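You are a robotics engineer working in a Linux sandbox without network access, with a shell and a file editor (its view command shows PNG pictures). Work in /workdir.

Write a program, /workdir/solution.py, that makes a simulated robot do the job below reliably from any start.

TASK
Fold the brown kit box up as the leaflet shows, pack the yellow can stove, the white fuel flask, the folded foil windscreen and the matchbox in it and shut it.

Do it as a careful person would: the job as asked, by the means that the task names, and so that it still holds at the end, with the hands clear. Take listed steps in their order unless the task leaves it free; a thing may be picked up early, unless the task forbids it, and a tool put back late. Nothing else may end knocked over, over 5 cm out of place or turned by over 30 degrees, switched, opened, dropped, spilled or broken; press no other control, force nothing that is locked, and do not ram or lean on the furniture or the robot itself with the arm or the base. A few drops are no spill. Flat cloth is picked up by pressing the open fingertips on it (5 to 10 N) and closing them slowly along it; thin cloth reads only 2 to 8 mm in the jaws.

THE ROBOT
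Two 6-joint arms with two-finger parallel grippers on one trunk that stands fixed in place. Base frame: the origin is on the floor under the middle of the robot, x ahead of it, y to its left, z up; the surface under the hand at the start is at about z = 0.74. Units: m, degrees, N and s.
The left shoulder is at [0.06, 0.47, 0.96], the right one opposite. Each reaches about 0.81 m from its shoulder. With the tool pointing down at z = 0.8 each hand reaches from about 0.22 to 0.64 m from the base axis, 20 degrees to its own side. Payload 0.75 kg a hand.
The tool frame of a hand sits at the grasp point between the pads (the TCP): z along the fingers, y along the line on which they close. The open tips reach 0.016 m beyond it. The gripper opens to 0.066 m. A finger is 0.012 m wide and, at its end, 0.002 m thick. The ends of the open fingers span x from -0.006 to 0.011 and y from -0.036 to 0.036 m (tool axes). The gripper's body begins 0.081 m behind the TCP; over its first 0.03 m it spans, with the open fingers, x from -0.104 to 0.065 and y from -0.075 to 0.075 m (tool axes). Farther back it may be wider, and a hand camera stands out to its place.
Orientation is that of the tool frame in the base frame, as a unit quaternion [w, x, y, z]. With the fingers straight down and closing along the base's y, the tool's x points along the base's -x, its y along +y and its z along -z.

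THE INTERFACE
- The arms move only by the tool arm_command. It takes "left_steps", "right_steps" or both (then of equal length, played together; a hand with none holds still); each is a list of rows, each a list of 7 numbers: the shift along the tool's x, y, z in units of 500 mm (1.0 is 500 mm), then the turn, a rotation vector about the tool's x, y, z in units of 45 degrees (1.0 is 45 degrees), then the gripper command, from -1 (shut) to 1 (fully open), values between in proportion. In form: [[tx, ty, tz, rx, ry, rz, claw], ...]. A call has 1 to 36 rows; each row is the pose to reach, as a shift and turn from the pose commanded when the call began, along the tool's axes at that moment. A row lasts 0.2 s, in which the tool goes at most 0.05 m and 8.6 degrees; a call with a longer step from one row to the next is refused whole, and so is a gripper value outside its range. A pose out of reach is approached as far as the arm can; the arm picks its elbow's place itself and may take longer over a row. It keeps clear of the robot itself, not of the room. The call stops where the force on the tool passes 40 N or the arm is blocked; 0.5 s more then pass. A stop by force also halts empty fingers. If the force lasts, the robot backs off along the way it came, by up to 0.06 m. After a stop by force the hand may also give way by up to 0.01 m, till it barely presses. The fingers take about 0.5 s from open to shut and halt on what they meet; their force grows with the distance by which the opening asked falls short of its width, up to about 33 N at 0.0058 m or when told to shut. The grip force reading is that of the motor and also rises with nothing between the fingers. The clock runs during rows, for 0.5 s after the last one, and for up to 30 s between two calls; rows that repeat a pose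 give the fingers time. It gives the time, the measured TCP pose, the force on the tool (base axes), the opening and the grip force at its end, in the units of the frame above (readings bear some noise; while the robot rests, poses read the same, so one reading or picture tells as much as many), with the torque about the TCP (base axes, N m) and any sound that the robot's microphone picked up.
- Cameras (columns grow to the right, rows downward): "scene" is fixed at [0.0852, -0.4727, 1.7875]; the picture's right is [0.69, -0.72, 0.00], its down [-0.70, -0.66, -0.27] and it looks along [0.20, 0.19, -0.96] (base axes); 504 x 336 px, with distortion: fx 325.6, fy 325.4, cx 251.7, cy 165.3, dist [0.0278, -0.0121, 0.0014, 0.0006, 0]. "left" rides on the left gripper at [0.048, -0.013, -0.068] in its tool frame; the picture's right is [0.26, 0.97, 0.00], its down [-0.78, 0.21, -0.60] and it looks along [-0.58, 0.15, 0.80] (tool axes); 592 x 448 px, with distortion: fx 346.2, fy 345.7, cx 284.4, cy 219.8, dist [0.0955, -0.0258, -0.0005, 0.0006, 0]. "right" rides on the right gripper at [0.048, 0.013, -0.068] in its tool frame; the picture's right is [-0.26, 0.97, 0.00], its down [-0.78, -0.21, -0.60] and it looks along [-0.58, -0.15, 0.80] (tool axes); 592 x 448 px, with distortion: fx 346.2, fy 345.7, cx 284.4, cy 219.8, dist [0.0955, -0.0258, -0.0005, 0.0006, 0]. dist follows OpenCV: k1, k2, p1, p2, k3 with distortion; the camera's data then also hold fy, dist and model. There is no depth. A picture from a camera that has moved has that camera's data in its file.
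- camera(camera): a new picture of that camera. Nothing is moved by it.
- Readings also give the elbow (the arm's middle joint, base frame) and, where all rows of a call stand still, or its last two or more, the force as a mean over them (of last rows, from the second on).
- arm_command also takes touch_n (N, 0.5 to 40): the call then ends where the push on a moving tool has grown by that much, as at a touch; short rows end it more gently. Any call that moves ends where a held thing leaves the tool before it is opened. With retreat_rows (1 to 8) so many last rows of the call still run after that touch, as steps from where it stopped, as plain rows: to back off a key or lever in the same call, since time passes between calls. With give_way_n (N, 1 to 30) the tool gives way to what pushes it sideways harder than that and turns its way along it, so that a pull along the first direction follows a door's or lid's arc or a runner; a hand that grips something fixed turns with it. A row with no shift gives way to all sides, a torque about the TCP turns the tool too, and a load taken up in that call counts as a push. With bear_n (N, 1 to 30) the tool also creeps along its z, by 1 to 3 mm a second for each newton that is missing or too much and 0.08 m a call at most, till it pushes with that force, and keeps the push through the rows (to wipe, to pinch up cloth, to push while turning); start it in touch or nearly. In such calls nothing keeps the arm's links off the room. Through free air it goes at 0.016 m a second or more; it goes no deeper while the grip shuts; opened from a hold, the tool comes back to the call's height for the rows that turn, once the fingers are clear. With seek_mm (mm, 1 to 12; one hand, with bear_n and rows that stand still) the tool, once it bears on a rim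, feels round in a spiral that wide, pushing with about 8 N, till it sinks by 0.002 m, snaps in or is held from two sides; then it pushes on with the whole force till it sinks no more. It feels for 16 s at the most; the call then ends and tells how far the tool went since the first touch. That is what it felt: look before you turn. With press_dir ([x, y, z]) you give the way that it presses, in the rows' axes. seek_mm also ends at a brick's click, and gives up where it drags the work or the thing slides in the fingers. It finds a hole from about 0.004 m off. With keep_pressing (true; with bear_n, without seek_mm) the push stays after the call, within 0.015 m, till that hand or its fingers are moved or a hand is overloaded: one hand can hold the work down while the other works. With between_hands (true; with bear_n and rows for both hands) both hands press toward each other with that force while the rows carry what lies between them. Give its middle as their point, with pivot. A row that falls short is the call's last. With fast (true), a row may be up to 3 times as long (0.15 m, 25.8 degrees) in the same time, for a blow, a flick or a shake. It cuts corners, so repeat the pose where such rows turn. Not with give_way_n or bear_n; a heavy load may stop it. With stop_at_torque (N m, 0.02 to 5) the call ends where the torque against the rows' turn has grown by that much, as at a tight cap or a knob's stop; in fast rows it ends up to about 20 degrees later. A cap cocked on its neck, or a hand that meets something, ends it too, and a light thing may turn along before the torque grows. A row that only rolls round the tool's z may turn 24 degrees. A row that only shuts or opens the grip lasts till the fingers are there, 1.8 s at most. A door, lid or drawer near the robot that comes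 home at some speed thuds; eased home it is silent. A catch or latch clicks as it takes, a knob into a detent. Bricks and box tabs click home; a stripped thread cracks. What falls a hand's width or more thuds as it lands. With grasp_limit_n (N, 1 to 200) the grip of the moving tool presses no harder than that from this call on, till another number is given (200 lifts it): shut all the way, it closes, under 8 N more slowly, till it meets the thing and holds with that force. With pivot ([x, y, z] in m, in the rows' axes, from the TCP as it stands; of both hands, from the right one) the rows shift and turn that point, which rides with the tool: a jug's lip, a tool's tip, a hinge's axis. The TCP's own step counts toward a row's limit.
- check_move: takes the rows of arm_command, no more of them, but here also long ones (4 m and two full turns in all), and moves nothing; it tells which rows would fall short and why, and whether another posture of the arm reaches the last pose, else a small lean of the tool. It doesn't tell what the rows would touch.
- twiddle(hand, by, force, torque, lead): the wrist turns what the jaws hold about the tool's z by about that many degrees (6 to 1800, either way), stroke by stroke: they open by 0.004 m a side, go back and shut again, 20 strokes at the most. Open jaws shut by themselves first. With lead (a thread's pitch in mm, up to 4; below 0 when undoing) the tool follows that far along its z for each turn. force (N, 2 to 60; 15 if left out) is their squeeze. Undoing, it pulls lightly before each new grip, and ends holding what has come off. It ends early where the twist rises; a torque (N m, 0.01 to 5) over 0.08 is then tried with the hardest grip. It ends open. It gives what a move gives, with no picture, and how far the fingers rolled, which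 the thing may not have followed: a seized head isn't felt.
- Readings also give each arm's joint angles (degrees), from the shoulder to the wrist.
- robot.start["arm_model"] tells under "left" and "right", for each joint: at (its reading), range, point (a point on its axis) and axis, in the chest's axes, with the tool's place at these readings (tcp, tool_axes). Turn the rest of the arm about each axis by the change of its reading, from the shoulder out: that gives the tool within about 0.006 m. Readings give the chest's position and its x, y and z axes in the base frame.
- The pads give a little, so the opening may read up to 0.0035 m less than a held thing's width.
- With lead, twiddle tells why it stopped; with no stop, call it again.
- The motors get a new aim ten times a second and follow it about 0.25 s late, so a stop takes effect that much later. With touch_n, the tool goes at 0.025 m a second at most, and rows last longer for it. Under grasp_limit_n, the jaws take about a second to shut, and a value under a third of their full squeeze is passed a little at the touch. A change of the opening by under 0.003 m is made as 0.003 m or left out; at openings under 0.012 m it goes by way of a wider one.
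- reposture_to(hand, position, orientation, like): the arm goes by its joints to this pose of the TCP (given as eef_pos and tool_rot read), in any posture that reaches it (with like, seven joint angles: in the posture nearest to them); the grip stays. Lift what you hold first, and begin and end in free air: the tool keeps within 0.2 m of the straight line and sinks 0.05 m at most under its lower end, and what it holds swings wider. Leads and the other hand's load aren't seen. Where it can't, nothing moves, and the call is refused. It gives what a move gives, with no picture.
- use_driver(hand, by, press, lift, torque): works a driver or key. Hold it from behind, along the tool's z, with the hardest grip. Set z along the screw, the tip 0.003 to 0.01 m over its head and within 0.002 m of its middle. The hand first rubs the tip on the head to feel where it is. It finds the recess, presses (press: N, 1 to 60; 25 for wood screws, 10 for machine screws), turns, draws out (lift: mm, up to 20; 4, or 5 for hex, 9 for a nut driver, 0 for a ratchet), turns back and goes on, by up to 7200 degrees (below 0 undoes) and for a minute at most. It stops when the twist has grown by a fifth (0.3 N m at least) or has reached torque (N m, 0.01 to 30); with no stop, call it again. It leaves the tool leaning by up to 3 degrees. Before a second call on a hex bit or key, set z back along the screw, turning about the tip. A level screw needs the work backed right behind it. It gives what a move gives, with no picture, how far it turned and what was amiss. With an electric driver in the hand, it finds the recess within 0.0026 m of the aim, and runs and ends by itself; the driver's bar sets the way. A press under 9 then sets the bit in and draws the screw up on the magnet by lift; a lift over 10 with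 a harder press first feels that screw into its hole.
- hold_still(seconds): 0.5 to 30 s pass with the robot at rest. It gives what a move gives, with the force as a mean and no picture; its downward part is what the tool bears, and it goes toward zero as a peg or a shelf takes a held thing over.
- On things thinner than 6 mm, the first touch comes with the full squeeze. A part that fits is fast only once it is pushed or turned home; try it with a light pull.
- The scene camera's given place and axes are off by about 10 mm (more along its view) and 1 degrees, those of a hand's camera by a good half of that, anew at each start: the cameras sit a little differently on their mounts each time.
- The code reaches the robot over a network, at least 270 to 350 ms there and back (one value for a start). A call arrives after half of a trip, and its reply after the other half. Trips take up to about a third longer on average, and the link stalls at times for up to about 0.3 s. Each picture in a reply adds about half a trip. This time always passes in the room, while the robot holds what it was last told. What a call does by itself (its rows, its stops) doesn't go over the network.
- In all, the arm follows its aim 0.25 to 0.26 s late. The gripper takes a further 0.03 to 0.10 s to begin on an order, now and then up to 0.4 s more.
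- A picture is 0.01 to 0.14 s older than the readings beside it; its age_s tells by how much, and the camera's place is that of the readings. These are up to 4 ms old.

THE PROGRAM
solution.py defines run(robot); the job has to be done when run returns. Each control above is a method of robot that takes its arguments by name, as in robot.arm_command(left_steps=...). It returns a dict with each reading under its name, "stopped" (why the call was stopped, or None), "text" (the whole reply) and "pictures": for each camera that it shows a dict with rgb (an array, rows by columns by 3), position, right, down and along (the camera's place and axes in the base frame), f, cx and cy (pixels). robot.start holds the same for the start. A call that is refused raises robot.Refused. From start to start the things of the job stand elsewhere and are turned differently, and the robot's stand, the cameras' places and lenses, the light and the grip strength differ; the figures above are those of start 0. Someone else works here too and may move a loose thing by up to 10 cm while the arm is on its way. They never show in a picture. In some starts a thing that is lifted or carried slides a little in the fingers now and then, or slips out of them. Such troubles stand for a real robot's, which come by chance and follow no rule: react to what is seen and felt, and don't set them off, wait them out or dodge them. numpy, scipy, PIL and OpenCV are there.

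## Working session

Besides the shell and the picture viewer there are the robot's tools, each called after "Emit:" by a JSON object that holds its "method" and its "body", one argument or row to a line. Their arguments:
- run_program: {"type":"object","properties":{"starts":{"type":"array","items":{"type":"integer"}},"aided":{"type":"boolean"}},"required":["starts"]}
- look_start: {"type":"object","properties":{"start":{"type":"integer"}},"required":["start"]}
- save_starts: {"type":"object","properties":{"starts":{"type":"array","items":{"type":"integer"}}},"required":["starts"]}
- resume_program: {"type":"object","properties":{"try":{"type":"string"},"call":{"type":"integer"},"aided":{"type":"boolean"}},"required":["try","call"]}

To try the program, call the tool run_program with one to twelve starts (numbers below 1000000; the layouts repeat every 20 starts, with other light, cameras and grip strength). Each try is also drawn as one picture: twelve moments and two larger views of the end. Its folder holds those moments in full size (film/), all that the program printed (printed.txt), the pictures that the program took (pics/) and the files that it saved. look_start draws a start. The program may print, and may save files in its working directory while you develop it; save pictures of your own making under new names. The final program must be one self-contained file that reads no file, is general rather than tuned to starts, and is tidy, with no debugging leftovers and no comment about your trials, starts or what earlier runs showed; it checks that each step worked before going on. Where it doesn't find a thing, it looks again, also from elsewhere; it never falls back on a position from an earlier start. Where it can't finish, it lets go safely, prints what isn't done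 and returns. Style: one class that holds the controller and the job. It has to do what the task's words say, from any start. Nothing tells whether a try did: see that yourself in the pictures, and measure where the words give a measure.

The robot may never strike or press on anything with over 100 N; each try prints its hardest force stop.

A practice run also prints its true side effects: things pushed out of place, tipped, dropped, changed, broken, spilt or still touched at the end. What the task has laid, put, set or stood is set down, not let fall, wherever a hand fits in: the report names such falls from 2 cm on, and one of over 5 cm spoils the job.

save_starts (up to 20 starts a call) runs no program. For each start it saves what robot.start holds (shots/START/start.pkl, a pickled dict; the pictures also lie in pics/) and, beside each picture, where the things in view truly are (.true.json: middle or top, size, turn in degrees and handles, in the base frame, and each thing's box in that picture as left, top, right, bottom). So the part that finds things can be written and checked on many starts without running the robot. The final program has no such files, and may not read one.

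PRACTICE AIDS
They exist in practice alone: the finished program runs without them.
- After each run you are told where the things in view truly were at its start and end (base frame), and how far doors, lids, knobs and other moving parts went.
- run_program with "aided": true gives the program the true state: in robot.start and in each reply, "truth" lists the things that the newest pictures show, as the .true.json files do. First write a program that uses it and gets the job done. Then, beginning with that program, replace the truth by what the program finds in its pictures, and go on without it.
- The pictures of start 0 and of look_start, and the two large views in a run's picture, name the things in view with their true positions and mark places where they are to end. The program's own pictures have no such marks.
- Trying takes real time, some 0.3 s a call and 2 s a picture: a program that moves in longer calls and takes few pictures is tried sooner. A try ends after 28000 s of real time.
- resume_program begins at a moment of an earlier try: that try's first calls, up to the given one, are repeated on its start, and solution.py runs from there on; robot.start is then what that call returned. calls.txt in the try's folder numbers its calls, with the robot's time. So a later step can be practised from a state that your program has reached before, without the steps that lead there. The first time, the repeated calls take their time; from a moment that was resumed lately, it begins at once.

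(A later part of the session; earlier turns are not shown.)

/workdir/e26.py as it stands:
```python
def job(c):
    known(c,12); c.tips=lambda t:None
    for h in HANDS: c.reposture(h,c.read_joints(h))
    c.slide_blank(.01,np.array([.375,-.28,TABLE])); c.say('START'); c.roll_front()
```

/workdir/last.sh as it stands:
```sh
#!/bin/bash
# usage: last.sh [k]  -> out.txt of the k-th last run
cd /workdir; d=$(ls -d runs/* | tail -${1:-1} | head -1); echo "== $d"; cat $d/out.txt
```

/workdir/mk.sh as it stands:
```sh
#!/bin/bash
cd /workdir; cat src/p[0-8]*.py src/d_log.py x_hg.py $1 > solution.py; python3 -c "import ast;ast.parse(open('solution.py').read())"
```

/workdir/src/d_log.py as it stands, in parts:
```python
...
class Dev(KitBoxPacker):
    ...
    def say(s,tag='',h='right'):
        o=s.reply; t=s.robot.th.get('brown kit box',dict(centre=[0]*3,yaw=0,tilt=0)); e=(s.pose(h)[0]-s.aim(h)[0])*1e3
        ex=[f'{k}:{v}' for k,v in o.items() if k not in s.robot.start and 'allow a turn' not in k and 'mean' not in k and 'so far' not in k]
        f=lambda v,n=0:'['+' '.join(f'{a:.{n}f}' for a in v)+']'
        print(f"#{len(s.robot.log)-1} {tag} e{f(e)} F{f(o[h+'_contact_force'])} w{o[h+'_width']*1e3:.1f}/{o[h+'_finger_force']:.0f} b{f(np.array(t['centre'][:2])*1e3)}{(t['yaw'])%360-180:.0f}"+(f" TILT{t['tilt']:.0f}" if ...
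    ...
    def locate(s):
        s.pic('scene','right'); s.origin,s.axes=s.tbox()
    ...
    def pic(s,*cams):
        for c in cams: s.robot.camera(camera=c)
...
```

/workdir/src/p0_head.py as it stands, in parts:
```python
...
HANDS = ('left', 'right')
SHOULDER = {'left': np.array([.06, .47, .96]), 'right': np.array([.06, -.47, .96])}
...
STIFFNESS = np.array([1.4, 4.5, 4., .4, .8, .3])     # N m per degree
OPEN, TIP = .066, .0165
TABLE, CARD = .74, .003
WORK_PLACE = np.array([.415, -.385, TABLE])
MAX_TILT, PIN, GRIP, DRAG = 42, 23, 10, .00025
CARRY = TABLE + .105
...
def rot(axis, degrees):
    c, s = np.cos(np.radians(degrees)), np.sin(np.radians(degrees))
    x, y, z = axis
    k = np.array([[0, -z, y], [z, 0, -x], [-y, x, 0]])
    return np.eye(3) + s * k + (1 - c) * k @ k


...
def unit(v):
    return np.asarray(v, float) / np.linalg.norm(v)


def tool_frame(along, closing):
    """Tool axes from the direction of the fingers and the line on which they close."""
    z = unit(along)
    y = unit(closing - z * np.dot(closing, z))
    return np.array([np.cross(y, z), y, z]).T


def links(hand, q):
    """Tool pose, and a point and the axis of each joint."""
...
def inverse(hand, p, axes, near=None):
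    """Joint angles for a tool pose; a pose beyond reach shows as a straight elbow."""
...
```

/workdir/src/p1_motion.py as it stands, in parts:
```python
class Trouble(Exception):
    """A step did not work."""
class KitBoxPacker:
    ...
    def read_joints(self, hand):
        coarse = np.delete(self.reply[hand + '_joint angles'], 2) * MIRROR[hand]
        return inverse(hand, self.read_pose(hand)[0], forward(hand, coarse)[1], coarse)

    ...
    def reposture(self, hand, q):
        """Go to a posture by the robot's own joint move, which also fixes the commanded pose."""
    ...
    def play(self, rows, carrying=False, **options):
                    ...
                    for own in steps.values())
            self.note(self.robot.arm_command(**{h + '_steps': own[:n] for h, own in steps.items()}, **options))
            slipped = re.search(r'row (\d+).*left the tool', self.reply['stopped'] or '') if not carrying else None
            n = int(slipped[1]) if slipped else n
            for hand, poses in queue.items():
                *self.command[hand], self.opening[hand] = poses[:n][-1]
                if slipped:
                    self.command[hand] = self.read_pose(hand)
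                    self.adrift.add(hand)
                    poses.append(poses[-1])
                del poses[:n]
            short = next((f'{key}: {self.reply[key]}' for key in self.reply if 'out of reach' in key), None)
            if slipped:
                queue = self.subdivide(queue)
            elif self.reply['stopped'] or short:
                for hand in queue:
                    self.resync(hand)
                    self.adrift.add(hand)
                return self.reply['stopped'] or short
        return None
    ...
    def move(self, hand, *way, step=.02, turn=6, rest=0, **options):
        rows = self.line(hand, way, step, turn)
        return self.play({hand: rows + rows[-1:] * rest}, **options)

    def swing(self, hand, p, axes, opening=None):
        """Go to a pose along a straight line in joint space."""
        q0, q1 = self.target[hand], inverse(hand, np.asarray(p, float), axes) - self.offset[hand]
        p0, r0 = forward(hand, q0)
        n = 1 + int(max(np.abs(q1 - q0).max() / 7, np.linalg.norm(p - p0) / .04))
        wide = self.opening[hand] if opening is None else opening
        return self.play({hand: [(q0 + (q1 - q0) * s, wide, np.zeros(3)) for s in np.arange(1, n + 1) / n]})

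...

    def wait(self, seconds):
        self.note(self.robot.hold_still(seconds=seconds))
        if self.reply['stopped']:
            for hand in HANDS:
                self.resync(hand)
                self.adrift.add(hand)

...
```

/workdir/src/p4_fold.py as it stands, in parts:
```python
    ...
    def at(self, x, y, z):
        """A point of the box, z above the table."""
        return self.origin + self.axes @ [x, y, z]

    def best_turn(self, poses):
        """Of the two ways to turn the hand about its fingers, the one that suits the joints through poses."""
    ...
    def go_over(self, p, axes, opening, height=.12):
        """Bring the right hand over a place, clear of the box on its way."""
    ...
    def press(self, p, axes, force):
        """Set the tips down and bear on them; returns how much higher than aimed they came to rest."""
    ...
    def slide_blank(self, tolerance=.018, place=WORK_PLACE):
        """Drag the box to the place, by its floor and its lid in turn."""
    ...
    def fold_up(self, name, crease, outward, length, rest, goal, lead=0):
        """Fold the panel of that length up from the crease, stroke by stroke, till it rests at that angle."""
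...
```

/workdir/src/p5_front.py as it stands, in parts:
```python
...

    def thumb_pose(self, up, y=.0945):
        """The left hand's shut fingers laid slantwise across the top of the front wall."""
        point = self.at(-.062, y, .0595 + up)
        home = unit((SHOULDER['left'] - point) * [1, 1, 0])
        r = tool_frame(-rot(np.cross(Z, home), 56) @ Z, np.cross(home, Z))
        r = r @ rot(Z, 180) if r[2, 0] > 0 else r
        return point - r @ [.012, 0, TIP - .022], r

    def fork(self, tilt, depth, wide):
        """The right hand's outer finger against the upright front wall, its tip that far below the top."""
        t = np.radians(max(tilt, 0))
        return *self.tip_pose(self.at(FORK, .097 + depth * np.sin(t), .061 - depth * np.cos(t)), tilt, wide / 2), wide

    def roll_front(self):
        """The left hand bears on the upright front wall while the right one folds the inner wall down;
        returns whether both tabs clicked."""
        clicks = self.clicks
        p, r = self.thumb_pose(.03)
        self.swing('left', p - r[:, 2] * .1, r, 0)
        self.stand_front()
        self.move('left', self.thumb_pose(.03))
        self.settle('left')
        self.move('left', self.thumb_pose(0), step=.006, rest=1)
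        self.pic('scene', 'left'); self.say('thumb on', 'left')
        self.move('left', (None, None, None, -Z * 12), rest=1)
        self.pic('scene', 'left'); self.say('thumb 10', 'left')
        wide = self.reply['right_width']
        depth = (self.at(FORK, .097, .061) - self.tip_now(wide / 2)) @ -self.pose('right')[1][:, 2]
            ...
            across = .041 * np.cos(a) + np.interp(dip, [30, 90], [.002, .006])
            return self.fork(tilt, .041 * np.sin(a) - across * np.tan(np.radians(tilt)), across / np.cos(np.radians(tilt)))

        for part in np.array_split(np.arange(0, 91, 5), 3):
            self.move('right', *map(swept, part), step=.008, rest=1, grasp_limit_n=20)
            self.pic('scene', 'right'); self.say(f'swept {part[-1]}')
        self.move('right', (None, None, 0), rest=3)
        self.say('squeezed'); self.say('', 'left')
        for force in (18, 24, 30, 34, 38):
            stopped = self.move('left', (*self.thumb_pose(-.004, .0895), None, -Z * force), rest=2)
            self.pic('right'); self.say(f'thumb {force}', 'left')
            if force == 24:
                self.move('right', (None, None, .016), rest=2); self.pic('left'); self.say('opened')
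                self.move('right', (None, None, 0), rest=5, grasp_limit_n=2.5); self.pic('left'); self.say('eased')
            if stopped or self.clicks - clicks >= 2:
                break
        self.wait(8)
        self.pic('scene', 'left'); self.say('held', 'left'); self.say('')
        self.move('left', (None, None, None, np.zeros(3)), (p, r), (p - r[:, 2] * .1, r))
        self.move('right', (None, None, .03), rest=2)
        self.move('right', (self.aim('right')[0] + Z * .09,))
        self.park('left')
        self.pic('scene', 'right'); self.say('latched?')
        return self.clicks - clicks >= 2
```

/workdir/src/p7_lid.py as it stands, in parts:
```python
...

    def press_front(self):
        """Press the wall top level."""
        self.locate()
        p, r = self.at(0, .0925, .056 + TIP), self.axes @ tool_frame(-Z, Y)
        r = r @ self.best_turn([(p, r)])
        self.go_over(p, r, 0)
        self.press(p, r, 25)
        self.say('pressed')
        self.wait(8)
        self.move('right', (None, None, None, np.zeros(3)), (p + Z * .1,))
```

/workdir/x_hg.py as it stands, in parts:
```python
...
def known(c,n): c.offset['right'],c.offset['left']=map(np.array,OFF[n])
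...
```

Emit:
{"method": "resume_program", "body": {
  "try": "089_start12",
  "call": 530,
  "aided": true
}}

```text
start 12: the program ran to its end; ended at 1137 s after 26 calls; force stops 0; side effects: none; picture: runs/093_start12/film.png
truly, at the start (base frame, m): brown kit box middle [0.474, -0.259, 0.741], turned 157.0 degrees; yellow can stove middle [0.599, 0.075, 0.772], turned -105.0 degrees; brown kit box inside top [0.473, -0.261, 0.743], turned 157.0 degrees; white fuel flask middle [0.501, 0.06, 0.761], turned -105.0 degrees; folded foil windscreen middle [0.419, 0.083, 0.758], turned -105.0 degrees; matchbox middle [0.576, -0.007, 0.757], turned -15.0 degrees; brown kit box right side middle [0.36, -0.212, 0.741], turned to 0.0 degrees (shut 90.0, open 0.0); brown kit box back wall middle [0.426, -0.373, 0.741], turned to -0.0 degrees (shut 90.0, open 0.0); brown kit box right back ear middle [0.313, -0.325, 0.741], turned to 0.0 degrees (shut 90.0, open 0.0); brown kit box front wall middle [0.521, -0.146, 0.741], turned to -0.0 degrees (shut 90.0, open 0.0); brown kit box right front ear middle [0.408, -0.099, 0.741], turned to -0.0 degrees (shut 90.0, open 0.0); kit goods board middle [0.506, 0.059, 0.75], turned -105.0 degrees; brown kit box wall top middle [0.533, -0.118, 0.741], turned to -0.0 degrees (shut 90.0, open 0.0); brown kit box left side middle [0.587, -0.307, 0.741], turned to 0.0 degrees (shut 90.0, open 0.0); brown kit box inner wall middle [0.544, -0.091, 0.741], turned to -0.0 degrees (shut 90.0, open 0.0); brown kit box left back ear middle [0.539, -0.42, 0.741], turned to 0.0 degrees (shut 90.0, open 0.0)
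truly, at the end (base frame, m): brown kit box middle [0.376, -0.277, 0.742], turned -179.0 degrees; brown kit box inside top [0.376, -0.279, 0.743], turned -179.0 degrees; white fuel flask middle [0.501, 0.06, 0.761], turned -105.0 degrees; folded foil windscreen middle [0.419, 0.083, 0.758], turned -105.0 degrees; brown kit box lid middle [0.381, -0.519, 0.741], turned to 0.0 degrees (shut 90.0, open 0.0); brown kit box lid flap middle [0.383, -0.632, 0.742], turned to 0.0 degrees (shut 90.0, open 0.0); brown kit box right lid wing middle [0.268, -0.524, 0.742], turned to 0.1 degrees (shut 90.0, open 0.0); brown kit box left lid wing middle [0.494, -0.52, 0.742], turned to 0.1 degrees (shut 90.0, open 0.0); brown kit box back wall middle [0.378, -0.401, 0.741], turned to -0.0 degrees (shut 90.0, open 0.0); brown kit box right back ear middle [0.302, -0.385, 0.772], turned to 62.6 degrees (shut 90.0, open 0.0); brown kit box left back ear middle [0.449, -0.374, 0.771], turned to 80.2 degrees (shut 90.0, open 0.0); brown kit box right side middle [0.275, -0.279, 0.768], turned to 79.5 degrees (shut 90.0, open 0.0); brown kit box left side middle [0.476, -0.275, 0.768], turned to 82.7 degrees (shut 90.0, open 0.0); brown kit box left front ear middle [0.445, -0.179, 0.771], turned to 81.9 degrees (shut 90.0, open 0.0); brown kit box right front ear middle [0.301, -0.18, 0.773], turned to 78.3 degrees (shut 90.0, open 0.0); kit goods board middle [0.506, 0.059, 0.75], turned -105.0 degrees
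truly, parts that move: brown kit box right side turns from 90 (shut) to 0 (open) degrees: 0 at the start, 0 to 79.5 on the way, 79.5 at the end; brown kit box back wall turns from 90 (shut) to 0 (open) degrees: -0 at the start, -0 to -0 on the way, -0 at the end; brown kit box right back ear turns from 90 (shut) to 0 (open) degrees: 0 at the start, 0 to 62.6 on the way, 62.6 at the end; brown kit box front wall turns from 90 (shut) to 0 (open) degrees: -0 at the start, -0 to 49.1 on the way, 49 at the end; brown kit box right front ear turns from 90 (shut) to 0 (open) degrees: -0 at the start, -0 to 78.3 on the way, 78.3 at the end; brown kit box wall top turns from 90 (shut) to 0 (open) degrees: -0 at the start, -0 to 1 on the way, 1 at the end; brown kit box left side turns from 90 (shut) to 0 (open) degrees: 0 at the start, 0 to 82.7 on the way, 82.7 at the end; brown kit box inner wall turns from 90 (shut) to 0 (open) degrees: -0 at the start, -0 to 92.7 on the way, 92.7 at the end
TROUBLE a move is beyond the reach of the left arm
```

```bash
cd /workdir && ./last.sh
```

```text
== runs/093_start12
#11 slid e[1 -8 -0] F[-5 -9 11] w0.0/9 b[382 -280]2 F=49 I=93 SR=80 SL=83 eRF=78 eLF=82 eRB=63 eLB=80   
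#23 slid e[3 1 0] F[8 -1 3] w0.0/8 b[376 -277]1    
#26 START e[2 1 -3] F[-1 2 -4] w0.0/8 b[376 -277]1    
```

```bash
cd /workdir && cat src/p0_head.py > /tmp/k.py; cat >> /tmp/k.py <<'E'
def thumb(bx,by,Xb,tilt,over,up=0,back=0):
    point=np.array([bx+Xb,by+.0915,.74+.057+up])
    home=unit((SHOULDER['left']-point)*[1,1,0])
    r=tool_frame(-rot(np.cross(Z,home),tilt)@Z,np.cross(home,Z)); r=r@rot(Z,180) if r[2,0]>0 else r
    return point+home*back-r@[.0075+over*.21,0,TIP-over],r
for tilt in (46,48,50,52):
  for up,back,t in((0,0,tilt),(.03,0,tilt),(.03,.09,tilt-15)):
        p,r=thumb(.372,-.278,-.062,t,.02,up,back); q=inverse('left',p,r); _,ax,pts,ja=links('left',q)
        tq=(ja*np.cross(p+ax[:,2]*TIP-pts,-Z)).sum(1)/STIFFNESS
        print(t,up,back,q.round(0),f'Fmax={(69.5-.5-q[1])/tq[1]:.0f}',(tq*35).round(1))
E
python3 /tmp/k.py
```

```text
46 0 0 [-69.  61.  51.   0.  22.  -0.] Fmax=51 [ 0.   5.6  3.8 -0.   6.8 -0. ]
46 0.03 0 [-69.  58.  51.   0.  25.  -0.] Fmax=70 [ 0.   5.6  3.8 -0.   6.8  0. ]
31 0.03 0.09 [-69.  44.  72.   0.  33.  -0.] Fmax=177 [ 0.   4.9  3.3 -0.   4.9 -0. ]
48 0 0 [-69.  60.  54.  -0.  18.   0.] Fmax=56 [0.  5.6 3.8 0.  7.  0. ]
48 0.03 0 [-69.  57.  54.  -0.  21.   0.] Fmax=75 [0.  5.6 3.9 0.  7.  0. ]
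33 0.03 0.09 [-69.  43.  74.   0.  29.  -0.] Fmax=182 [ 0.   4.9  3.4 -0.   5.2 -0. ]
50 0 0 [-69.  59.  56.   0.  15.  -0.] Fmax=60 [ 0.   5.6  3.8 -0.   7.2 -0. ]
50 0.03 0 [-69.  56.  56.   0.  17.  -0.] Fmax=80 [ 0.   5.6  3.9 -0.   7.2 -0. ]
35 0.03 0.09 [-69.  43.  76.   0.  26.  -0.] Fmax=187 [ 0.   4.9  3.4 -0.   5.4 -0. ]
52 0 0 [-69.  59.  58.   0.  11.  -0.] Fmax=63 [ 0.   5.6  3.8 -0.   7.5 -0. ]
52 0.03 0 [-69.  56.  59.   0.  14.  -0.] Fmax=83 [0.  5.6 3.9 0.  7.5 0. ]
37 0.03 0.09 [-69.  42.  79.   0.  23.  -0.] Fmax=192 [ 0.   4.9  3.4 -0.   5.7 -0. ]
```

```bash
cd /workdir && python3 - <<'E'
s=open('src/p5_front.py').read()
a=s.index("    def thumb_pose"); b=s.index("    def fork(")
s=s[:a]+'''    def thumb_pose(self, up, y=.0945, back=0):
        """The left hand's shut fingers laid slantwise across the top of the front wall, or drawn back from there."""
        point = self.at(-.062, y, .0595 + up)
        home = unit((SHOULDER['left'] - point) * [1, 1, 0])
        r = tool_frame(-rot(np.cross(Z, home), 49 - 150 * back) @ Z, np.cross(home, Z))
        r = r @ rot(Z, 180) if r[2, 0] > 0 else r
        return point + home * back - r @ [.012, 0, TIP - .021], r

'''+s[b:]
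s=s.replace("""        p, r = self.thumb_pose(.03)
        self.swing('left', p - r[:, 2] * .1, r, 0)
""","""        self.swing('left', *self.thumb_pose(.07, back=.1), 0)
""")
s=s.replace("(p, r), (p - r[:, 2] * .1, r))","self.thumb_pose(.03), self.thumb_pose(.07, back=.1))")
open('src/p5_front.py','w').write(s)
E
sed -i 's/c.slide_blank.*c.say(.START.);/c.locate();/' e26.py; ./mk.sh e26.py; tail -3 runs/093*/calls.txt
```

```text
554 1135.5 s arm_command
555 1135.9 s camera
556 1136.5 s camera
```

Emit:
{"method": "resume_program", "body": {
  "try": "093_start12",
  "call": 556,
  "aided": true
}}

```text
start 12: the program ran to its end; ended at 1242 s after 66 calls; force stops 0; side effects: none; picture: runs/094_start12/film.png
truly, at the start (base frame, m): brown kit box middle [0.474, -0.259, 0.741], turned 157.0 degrees; yellow can stove middle [0.599, 0.075, 0.772], turned -105.0 degrees; brown kit box inside top [0.473, -0.261, 0.743], turned 157.0 degrees; white fuel flask middle [0.501, 0.06, 0.761], turned -105.0 degrees; folded foil windscreen middle [0.419, 0.083, 0.758], turned -105.0 degrees; matchbox middle [0.576, -0.007, 0.757], turned -15.0 degrees; brown kit box right side middle [0.36, -0.212, 0.741], turned to 0.0 degrees (shut 90.0, open 0.0); brown kit box back wall middle [0.426, -0.373, 0.741], turned to -0.0 degrees (shut 90.0, open 0.0); brown kit box right back ear middle [0.313, -0.325, 0.741], turned to 0.0 degrees (shut 90.0, open 0.0); brown kit box front wall middle [0.521, -0.146, 0.741], turned to -0.0 degrees (shut 90.0, open 0.0); brown kit box right front ear middle [0.408, -0.099, 0.741], turned to -0.0 degrees (shut 90.0, open 0.0); kit goods board middle [0.506, 0.059, 0.75], turned -105.0 degrees; brown kit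 box wall top middle [0.533, -0.118, 0.741], turned to -0.0 degrees (shut 90.0, open 0.0); brown kit box left side middle [0.587, -0.307, 0.741], turned to 0.0 degrees (shut 90.0, open 0.0); brown kit box inner wall middle [0.544, -0.091, 0.741], turned to -0.0 degrees (shut 90.0, open 0.0); brown kit box left back ear middle [0.539, -0.42, 0.741], turned to 0.0 degrees (shut 90.0, open 0.0)
truly, at the end (base frame, m): brown kit box middle [0.376, -0.27, 0.741], turned 179.0 degrees; brown kit box inside top [0.376, -0.272, 0.743], turned 179.0 degrees; white fuel flask middle [0.501, 0.06, 0.761], turned -105.0 degrees; folded foil windscreen middle [0.419, 0.083, 0.758], turned -105.0 degrees; matchbox middle [0.576, -0.007, 0.757], turned -15.0 degrees; brown kit box inner wall middle [0.377, -0.168, 0.795], turned to 82.5 degrees (shut 90.0, open 0.0); brown kit box left front ear middle [0.446, -0.175, 0.769], turned to 85.7 degrees (shut 90.0, open 0.0); brown kit box wall top middle [0.378, -0.142, 0.788], turned to 35.0 degrees (shut 90.0, open 0.0); brown kit box front wall middle [0.378, -0.157, 0.763], turned to 53.8 degrees (shut 90.0, open 0.0); brown kit box left side middle [0.474, -0.271, 0.768], turned to 87.6 degrees (shut 90.0, open 0.0); brown kit box right front ear middle [0.309, -0.174, 0.769], turned to 86.2 degrees (shut 90.0, open 0.0); brown kit box right side middle [0.279, -0.269, 0.768], turned to 88.3 degrees (shut 90.0, open 0.0); brown kit box left back ear middle [0.444, -0.369, 0.769], turned to 80.2 degrees (shut 90.0, open 0.0); brown kit box right back ear middle [0.304, -0.376, 0.769], turned to 62.6 degrees (shut 90.0, open 0.0); brown kit box back wall middle [0.375, -0.393, 0.741], turned to 0.0 degrees (shut 90.0, open 0.0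); kit goods board middle [0.506, 0.059, 0.75], turned -105.0 degrees
truly, parts that move: brown kit box right side turns from 90 (shut) to 0 (open) degrees: 0 at the start, 0 to 88.4 on the way, 88.3 at the end; brown kit box back wall turns from 90 (shut) to 0 (open) degrees: -0 at the start, -1.4 to -0 on the way, 0 at the end; brown kit box right back ear turns from 90 (shut) to 0 (open) degrees: 0 at the start, 0 to 62.6 on the way, 62.6 at the end; brown kit box front wall turns from 90 (shut) to 0 (open) degrees: -0 at the start, -0 to 93.4 on the way, 53.8 at the end; brown kit box right front ear turns from 90 (shut) to 0 (open) degrees: -0 at the start, -0 to 109 on the way, 86.2 at the end; brown kit box wall top turns from 90 (shut) to 0 (open) degrees: -0 at the start, -0 to 71 on the way, 35 at the end; brown kit box left side turns from 90 (shut) to 0 (open) degrees: 0 at the start, 0 to 88.4 on the way, 87.6 at the end; brown kit box inner wall turns from 90 (shut) to 0 (open) degrees: -0 at the start, -0 to 126.4 on the way, 82.5 at the end
```

```bash
cd /workdir && ./last.sh
```

```text
== runs/094_start12
#16 stood e[-2 0 -1] F[3 4 18] w45.0/3 b[376 -279]1 F=93 T=3 I=89 SR=79 SL=82 eRF=107 eRB=63 eLB=80   
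#23 thumb on e[1 -2 8] F[-4 15 4] w0.0/19 b[376 -279]1 eRF=108   
#26 thumb 10 e[-3 -4 7] F[-2 3 14] w0.0/19 b[376 -279]1 T=5   
#29 unpinned 36 e[-0 -2 -3] F[-1 -1 -4] w66.0/0 b[376 -279]1 F=90 I=94 SR=81 eRF=103   
#32 over e[-1 1 -2] F[-7 -6 1] w45.9/0 b[375 -280]0 F=86 T=3 I=103 SR=83 eRF=96   
#35 swept 30 e[-0 -1 -3] F[6 5 0] w37.8/2 b[373 -279]-1 F=89 I=123 SR=85 SL=85 eRF=90   
#39 swept 60 e[4 4 4] F[2 2 1] w25.2/4 b[376 -272]-1 T=23 I=126 SR=86 SL=86   
#42 swept 90 e[6 2 9] F[-6 -8 4] w15.6/21 b[378 -270]-1 F=90 T=46 I=124   
#43 squeezed e[5 5 9] F[-0 -1 2] w8.4/19 b[378 -271]0 T=57 I=122   
#43  e[-7 -1 -3] F[-2 6 0] w0.0/18 b[378 -271]0    
#45 thumb 18 e[-7 2 -3] F[-3 13 7] w0.0/19 b[378 -271]0 T=58 SR=88 SL=88   
#47 thumb 24 e[-6 2 -4] F[-3 6 14] w0.0/19 b[378 -271]0 I=120   
#49 opened e[5 5 8] F[-3 -3 3] w16.2/0 b[378 -271]0 T=56 I=116   
#51 eased e[4 5 8] F[-2 -2 2] w10.8/3 b[378 -270]0 I=120   
#53 thumb 30 e[-7 1 -5] F[1 -2 19] w0.0/18 b[378 -270]0    
#55 thumb 34 e[-7 2 -5] F[-4 12 24] w0.0/19 b[378 -270]0    
#57 thumb 38 e[-7 2 -5] F[7 -16 26] w0.0/20 b[377 -270]0 T=59 I=118   
#60 held e[-7 3 -6] F[5 -12 26] w0.0/19 b[376 -269]-1 T=71 I=109   
#60  e[4 7 8] F[0 1 2] w9.0/12 b[376 -269]-1    
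#66 latched? e[0 4 6] F[0 1 -5] w29.7/0 b[376 -270]-1 F=54 T=35 I=82 eRF=86 eLF=86   
```

```bash
cd /workdir
python3 - <<'E'
s=open('src/p5_front.py').read()
s=s.replace("for force in (18, 24, 30, 34, 38):","for force in (24, 34, 40, 44, 48, 52):")
s=s.replace("""            if stopped or self.clicks - clicks >= 2:
                break
        self.wait(8)
""","""            if force > 36:
                self.wait(5); self.say('waited', 'left'); self.say('')
            if stopped or self.clicks - clicks >= 2:
                break
        self.wait(8)
""")
open('src/p5_front.py','w').write(s)
E
./mk.sh e26.py
```

```text
(no output)
```

Emit:
{"method": "resume_program", "body": {
  "try": "093_start12",
  "call": 556,
  "aided": true
}}

```text
start 12: the program ran to its end; ended at 1233 s after 59 calls; force stops 0; side effects: none; picture: runs/095_start12/film.png
truly, at the start (base frame, m): brown kit box middle [0.474, -0.259, 0.741], turned 157.0 degrees; yellow can stove middle [0.599, 0.075, 0.772], turned -105.0 degrees; brown kit box inside top [0.473, -0.261, 0.743], turned 157.0 degrees; white fuel flask middle [0.501, 0.06, 0.761], turned -105.0 degrees; folded foil windscreen middle [0.419, 0.083, 0.758], turned -105.0 degrees; matchbox middle [0.576, -0.007, 0.757], turned -15.0 degrees; brown kit box right side middle [0.36, -0.212, 0.741], turned to 0.0 degrees (shut 90.0, open 0.0); brown kit box back wall middle [0.426, -0.373, 0.741], turned to -0.0 degrees (shut 90.0, open 0.0); brown kit box right back ear middle [0.313, -0.325, 0.741], turned to 0.0 degrees (shut 90.0, open 0.0); brown kit box front wall middle [0.521, -0.146, 0.741], turned to -0.0 degrees (shut 90.0, open 0.0); brown kit box right front ear middle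 [0.408, -0.099, 0.741], turned to -0.0 degrees (shut 90.0, open 0.0); kit goods board middle [0.506, 0.059, 0.75], turned -105.0 degrees; brown kit box wall top middle [0.533, -0.118, 0.741], turned to -0.0 degrees (shut 90.0, open 0.0); brown kit box left side middle [0.587, -0.307, 0.741], turned to 0.0 degrees (shut 90.0, open 0.0); brown kit box inner wall middle [0.544, -0.091, 0.741], turned to -0.0 degrees (shut 90.0, open 0.0); brown kit box left back ear middle [0.539, -0.42, 0.741], turned to 0.0 degrees (shut 90.0, open 0.0)
truly, at the end (base frame, m): brown kit box middle [0.372, -0.27, 0.742], turned 178.0 degrees; yellow can stove middle [0.599, 0.075, 0.772], turned -105.0 degrees; brown kit box inside top [0.372, -0.272, 0.743], turned 178.0 degrees; white fuel flask middle [0.501, 0.06, 0.761], turned -105.0 degrees; folded foil windscreen middle [0.419, 0.083, 0.758], turned -105.0 degrees; matchbox middle [0.576, -0.007, 0.757], turned -15.0 degrees; brown kit box wall top middle [0.375, -0.177, 0.795], turned to 80.1 degrees (shut 90.0, open 0.0); brown kit box inner wall middle [0.375, -0.181, 0.77], turned to 99.0 degrees (shut 90.0, open 0.0); brown kit box front wall middle [0.375, -0.173, 0.768], turned to 89.6 degrees (shut 90.0, open 0.0); brown kit box left side middle [0.469, -0.274, 0.768], turned to 88.8 degrees (shut 90.0, open 0.0); brown kit box right side middle [0.275, -0.267, 0.768], turned to 88.8 degrees (shut 90.0, open 0.0); brown kit box left back ear middle [0.436, -0.371, 0.769], turned to 80.2 degrees (shut 90.0, open 0.0); brown kit box right back ear middle [0.297, -0.374, 0.769], turned to 62.6 degrees (shut 90.0, open 0.0); brown kit box back wall middle [0.367, -0.393, 0.742], turned to -0.1 degrees (shut 90.0, open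 0.0); kit goods board middle [0.506, 0.059, 0.75], turned -105.0 degrees; brown kit box lid middle [0.363, -0.511, 0.741], turned to 0.1 degrees (shut 90.0, open 0.0)
truly, parts that move: brown kit box right side turns from 90 (shut) to 0 (open) degrees: 0 at the start, 0 to 88.8 on the way, 88.8 at the end; brown kit box back wall turns from 90 (shut) to 0 (open) degrees: -0 at the start, -2.6 to -0 on the way, -0.1 at the end; brown kit box right back ear turns from 90 (shut) to 0 (open) degrees: 0 at the start, 0 to 62.6 on the way, 62.6 at the end; brown kit box front wall turns from 90 (shut) to 0 (open) degrees: -0 at the start, -0 to 90.8 on the way, 89.6 at the end; brown kit box right front ear turns from 90 (shut) to 0 (open) degrees: -0 at the start, -0 to 92.4 on the way, 89.9 at the end; brown kit box wall top turns from 90 (shut) to 0 (open) degrees: -0 at the start, -0 to 82 on the way, 80.1 at the end; brown kit box left side turns from 90 (shut) to 0 (open) degrees: 0 at the start, 0 to 88.8 on the way, 88.8 at the end; brown kit box inner wall turns from 90 (shut) to 0 (open) degrees: -0 at the start, -0 to 124.4 on the way, 99 at the end
```

```bash
cd /workdir && ./last.sh | tail -n +9
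```

```text
#41 swept 90 e[3 1 4] F[-4 -3 8] w13.5/16 b[374 -272]-1 TILT2 T=54 I=123 SR=88 SL=88 B=-2   
#42 squeezed e[2 4 2] F[-4 -3 5] w8.1/26 b[374 -272]-1 TILT2 T=58 I=121   
#42  e[-9 -2 -7] F[1 -5 10] w0.0/18 b[374 -272]-1 TILT2    
#44 thumb 24 e[-9 3 -4] F[-1 2 26] w0.0/19 b[374 -271]-1    
#46 opened e[3 4 2] F[2 1 1] w16.2/0 b[374 -271]-1 T=61 I=113   
#48 eased e[3 4 2] F[-3 -3 1] w9.0/4 b[373 -271]-1 T=63 I=117   
#50 thumb 34 e[-10 4 -6] F[3 -7 33] w0.0/19 b[373 -271]-1 TILT3 F=90 T=81 I=100 SR=89 SL=89    heard:click, click
#53 held e[-10 5 -7] F[2 -6 33] w0.0/19 b[372 -270]-2 TILT2    
#53  e[2 5 2] F[-3 -1 0] w9.6/4 b[372 -270]-2 TILT2    
#59 latched? e[-1 1 -4] F[1 1 -4] w30.3/0 b[372 -270]-2    
```

```bash
cd /workdir
python3 - <<'E'
s=open('src/p5_front.py').read()
a=s.index("        for force in (24, 34, 40"); b=s.index("        self.move('left', (None, None, None, np.zeros(3)), self.thumb_pose(.03)")
s=s[:a]+'''        self.move('left', (*self.thumb_pose(-.004, .0895), None, -Z * 24), rest=2)
        self.move('right', (None, None, .016), rest=2)
        self.move('right', (None, None, 0), rest=5, grasp_limit_n=2.5)
        self.say('eased')
        for force in (30, 33, 35, 35, 35):
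            push = np.clip(force - self.reply['left_contact_force'][2], 0, 8) - self.push['left'][2]
            stopped = self.move('left', (None, None, None, -Z * min(push, 52)), rest=2) or self.wait(4)
            self.say(f'thumb {push:.0f}', 'left')
            if stopped or self.clicks - clicks >= 2:
                break
'''+s[b:]+'''
    def press_front(self):
        """Press the wall top level."""
        self.locate()
        p, r = self.at(0, .0915, .056 + TIP), self.axes @ tool_frame(-Z, X)
        r = r @ self.best_turn([(p, r)])
        p -= r[:, 0] * .0025
        self.go_over(p, r, 0)
        self.press(p, r, 30)
        self.say('pressed')
        self.wait(12)
        self.say('held')
        self.move('right', (None, None, None, np.zeros(3)), (p + Z * .1,))
        self.pic('right'); self.say('off')

    def fold_front(self):
        self.fold_up('T+I', (0, .156), Y, .05, 90, 178)
        self.fold_up('F', (0, .0965), Y, .0595, 42, 102, lead=2)
        for _ in range(4):
            self.slide_blank(.009, MEETING_PLACE)
            if self.roll_front():
                return self.press_front()
        raise Trouble('the tabs of the front wall are not in their slots')
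'''
open('src/p5_front.py','w').write(s)
s=open('src/p7_lid.py').read()
s=s[:s.index("\n    def press_front")]
open('src/p7_lid.py','w').write(s)
s=open('src/p1_motion.py').read()
s=s.replace("""                self.adrift.add(hand)

    def note""","""                self.adrift.add(hand)
        return self.reply['stopped']

    def note""").replace("rest=1)\n\n\n    def wait","rest=1)\n\n    def wait")
open('src/p1_motion.py','w').write(s)
s=open('src/p0_head.py').read()
s=s.replace("MAX_TILT, PIN","MEETING_PLACE = np.array([.374, -.279, TABLE])       # where both hands reach the box\nMAX_TILT, PIN")
open('src/p0_head.py','w').write(s)
E
cat > e26.py <<'E'
def job(c):
    known(c,N); c.tips=lambda t:None
    for h in HANDS: c.reposture(h,c.read_joints(h))
    c.locate(); c.say('go')
    for _ in range(2):
        c.slide_blank(.009, MEETING_PLACE)
        if c.roll_front(): break
    c.press_front(); c.wait(20); c.say('end')
E
(echo N=6; cat e26.py) > e26n.py; ./mk.sh e26n.py
```

```text
(no output)
```

Emit:
{"method": "resume_program", "body": {
  "try": "088_start6",
  "call": 444,
  "aided": true
}}

```text
start 6: the program ran to its end; ended at 1091 s after 94 calls; force stops 2, the hardest at 52 N; side effects: none; picture: runs/096_start6/film.png
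truly, at the start (base frame, m): brown kit box middle [0.315, -0.181, 0.741], turned -174.0 degrees; yellow can stove middle [0.43, 0.078, 0.772], turned 160.0 degrees; brown kit box inside top [0.315, -0.183, 0.743], turned -174.0 degrees; white fuel flask middle [0.424, 0.177, 0.761], turned 160.0 degrees; folded foil windscreen middle [0.453, 0.256, 0.758], turned 160.0 degrees; matchbox middle [0.35, 0.108, 0.757], turned -110.0 degrees; kit goods board middle [0.422, 0.172, 0.75], turned 160.0 degrees; brown kit box front wall middle [0.302, -0.059, 0.741], turned to -0.0 degrees (shut 90.0, open 0.0); brown kit box wall top middle [0.298, -0.029, 0.741], turned to -0.0 degrees (shut 90.0, open 0.0); brown kit box left side middle [0.438, -0.168, 0.741], turned to 0.0 degrees (shut 90.0, open 0.0); brown kit box left front ear middle [0.424, -0.046, 0.741], turned to -0.0 degrees (shut 90.0, open 0.0); brown kit box inner wall middle [0.295, 0.0, 0.741], turned to -0.0 degrees (shut 90.0, open 0.0); brown kit box right side middle [0.193, -0.195, 0.741], turned to 0.0 degrees (shut 90.0, open 0.0); brown kit box right front ear middle [0.179, -0.073, 0.741], turned to -0.0 degrees (shut 90.0, open 0.0); brown kit box back wall middle [0.329, -0.304, 0.741], turned to -0.0 degrees (shut 90.0, open 0.0); brown kit box left back ear middle [0.451, -0.29, 0.741], turned to 0.0 degrees (shut 90.0, open 0.0)
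truly, at the end (base frame, m): brown kit box middle [0.373, -0.275, 0.742], turned -180.0 degrees; yellow can stove middle [0.43, 0.078, 0.772], turned 160.0 degrees; brown kit box inside top [0.373, -0.277, 0.743], turned -180.0 degrees; white fuel flask middle [0.424, 0.177, 0.761], turned 160.0 degrees; folded foil windscreen middle [0.453, 0.256, 0.758], turned 160.0 degrees; matchbox middle [0.35, 0.108, 0.757], turned -110.0 degrees; brown kit box wall top middle [0.372, -0.182, 0.795], turned to 83.1 degrees (shut 90.0, open 0.0); brown kit box inner wall middle [0.372, -0.186, 0.769], turned to 96.1 degrees (shut 90.0, open 0.0); brown kit box front wall middle [0.372, -0.179, 0.768], turned to 89.5 degrees (shut 90.0, open 0.0); brown kit box right front ear middle [0.305, -0.183, 0.769], turned to 89.6 degrees (shut 90.0, open 0.0); brown kit box left side middle [0.47, -0.275, 0.768], turned to 89.0 degrees (shut 90.0, open 0.0); brown kit box right side middle [0.276, -0.276, 0.768], turned to 89.0 degrees (shut 90.0, open 0.0); brown kit box left back ear middle [0.442, -0.373, 0.769], turned to 79.8 degrees (shut 90.0, open 0.0); brown kit box right back ear middle [0.306, -0.374, 0.769], turned to 80.8 degrees (shut 90.0, open 0.0); kit goods board middle [0.422, 0.172, 0.75], turned 160.0 degrees; brown kit box back wall middle [0.374, -0.399, 0.742], turned to -0.0 degrees (shut 90.0, open 0.0)
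truly, parts that move: brown kit box front wall turns from 90 (shut) to 0 (open) degrees: -0 at the start, -0.1 to 91.5 on the way, 89.5 at the end; brown kit box wall top turns from 90 (shut) to 0 (open) degrees: -0 at the start, -0 to 84 on the way, 83.1 at the end; brown kit box left side turns from 90 (shut) to 0 (open) degrees: 0 at the start, 0 to 144.1 on the way, 89 at the end; brown kit box left front ear turns from 90 (shut) to 0 (open) degrees: -0 at the start, -17.5 to 136 on the way, 96.9 at the end; brown kit box inner wall turns from 90 (shut) to 0 (open) degrees: -0 at the start, -0 to 152.7 on the way, 96.1 at the end; brown kit box right side turns from 90 (shut) to 0 (open) degrees: 0 at the start, 0 to 150 on the way, 89 at the end; brown kit box right front ear turns from 90 (shut) to 0 (open) degrees: -0 at the start, -35 to 136.6 on the way, 89.6 at the end; brown kit box back wall turns from 90 (shut) to 0 (open) degrees: -0 at the start, -3.3 to 0.5 on the way, -0 at the end
```

```bash
cd /workdir && ./last.sh
```

```text
== runs/096_start6
#4 go e[0 0 0] F[0 1 3] w64.3/0 b[417 -411]-2 F=44 I=90 SR=82 SL=80 eRF=81 eLF=80 eLB=80   
#13 slid e[7 -11 -0] F[-1 -10 16] w0.0/11 b[391 -311]1 F=43   
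#22 slid e[6 -11 -0] F[-3 -8 13] w0.0/11 b[379 -282]2 eRB=81   
#30 slid e[3 -0 0] F[10 -1 2] w0.0/11 b[373 -279]1    
#43 stood e[-2 -2 -1] F[3 3 20] w40.6/0 b[374 -283]1 F=91 T=2 eLF=96   
#50 thumb on e[3 -4 12] F[-4 11 6] w0.0/18 b[374 -283]1 eRF=99   
#53 thumb 10 e[2 -4 12] F[-3 7 17] w0.0/19 b[374 -283]1    
#56 unpinned 38 e[-0 -1 -3] F[1 -1 -5] w65.9/0 b[371 -285]-1 F=85 I=105 SL=82 eRF=89   
#59 over e[-1 -1 -2] F[-8 -8 2] w45.8/0 b[371 -285]-1 F=87 T=3 I=115 SR=84 SL=84   
#62 swept 30 e[-2 1 -1] F[4 5 -0] w37.4/1 b[371 -283]-1 TILT2 F=89 T=5 I=126 SR=86 SL=86 B=-2   
#65 swept 60 e[2 -1 2] F[-8 -7 10] w25.9/5 b[373 -280]0 TILT4 F=90 T=22 I=129 SR=87 SL=87 eRF=90   
#68 swept 90 e[2 -3 2] F[-7 -8 8] w15.0/17 b[373 -278]0 TILT7 T=53 I=124   
#69 squeezed e[2 2 -0] F[-1 -0 5] w9.0/24 b[373 -277]0 TILT7 T=58 I=121   
#69  e[-5 -2 -2] F[1 -6 11] w0.0/19 b[373 -277]0 TILT7    
#72 eased e[2 2 -0] F[2 2 1] w9.9/3 b[373 -277]0 TILT6 T=63 I=117 L=-2   
#74 thumb 27 e[-6 2 1] F[-4 10 31] w0.0/18 b[373 -277]0 TILT6 T=68 I=112   
#76 thumb 29 e[-6 3 -0] F[-0 -3 33] w0.0/18 b[373 -276]0 TILT6 T=80 I=100 SR=89 SL=89    heard:click, click
#82 latched? e[-1 1 -5] F[0 -0 -4] w29.4/0 b[373 -275]0 T=78   
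#90 pressed e[-0 -2 -0] F[5 3 29] w0.0/8 b[373 -275]0 T=80   
#91 held e[-0 -2 -1] F[1 -1 28] w0.0/9 b[373 -275]0 T=84 I=96   
#93 off e[-1 0 -5] F[-2 0 -6] w0.0/9 b[373 -275]0    
#94 end e[1 2 -0] F[0 -0 -1] w0.0/9 b[373 -275]0    
```

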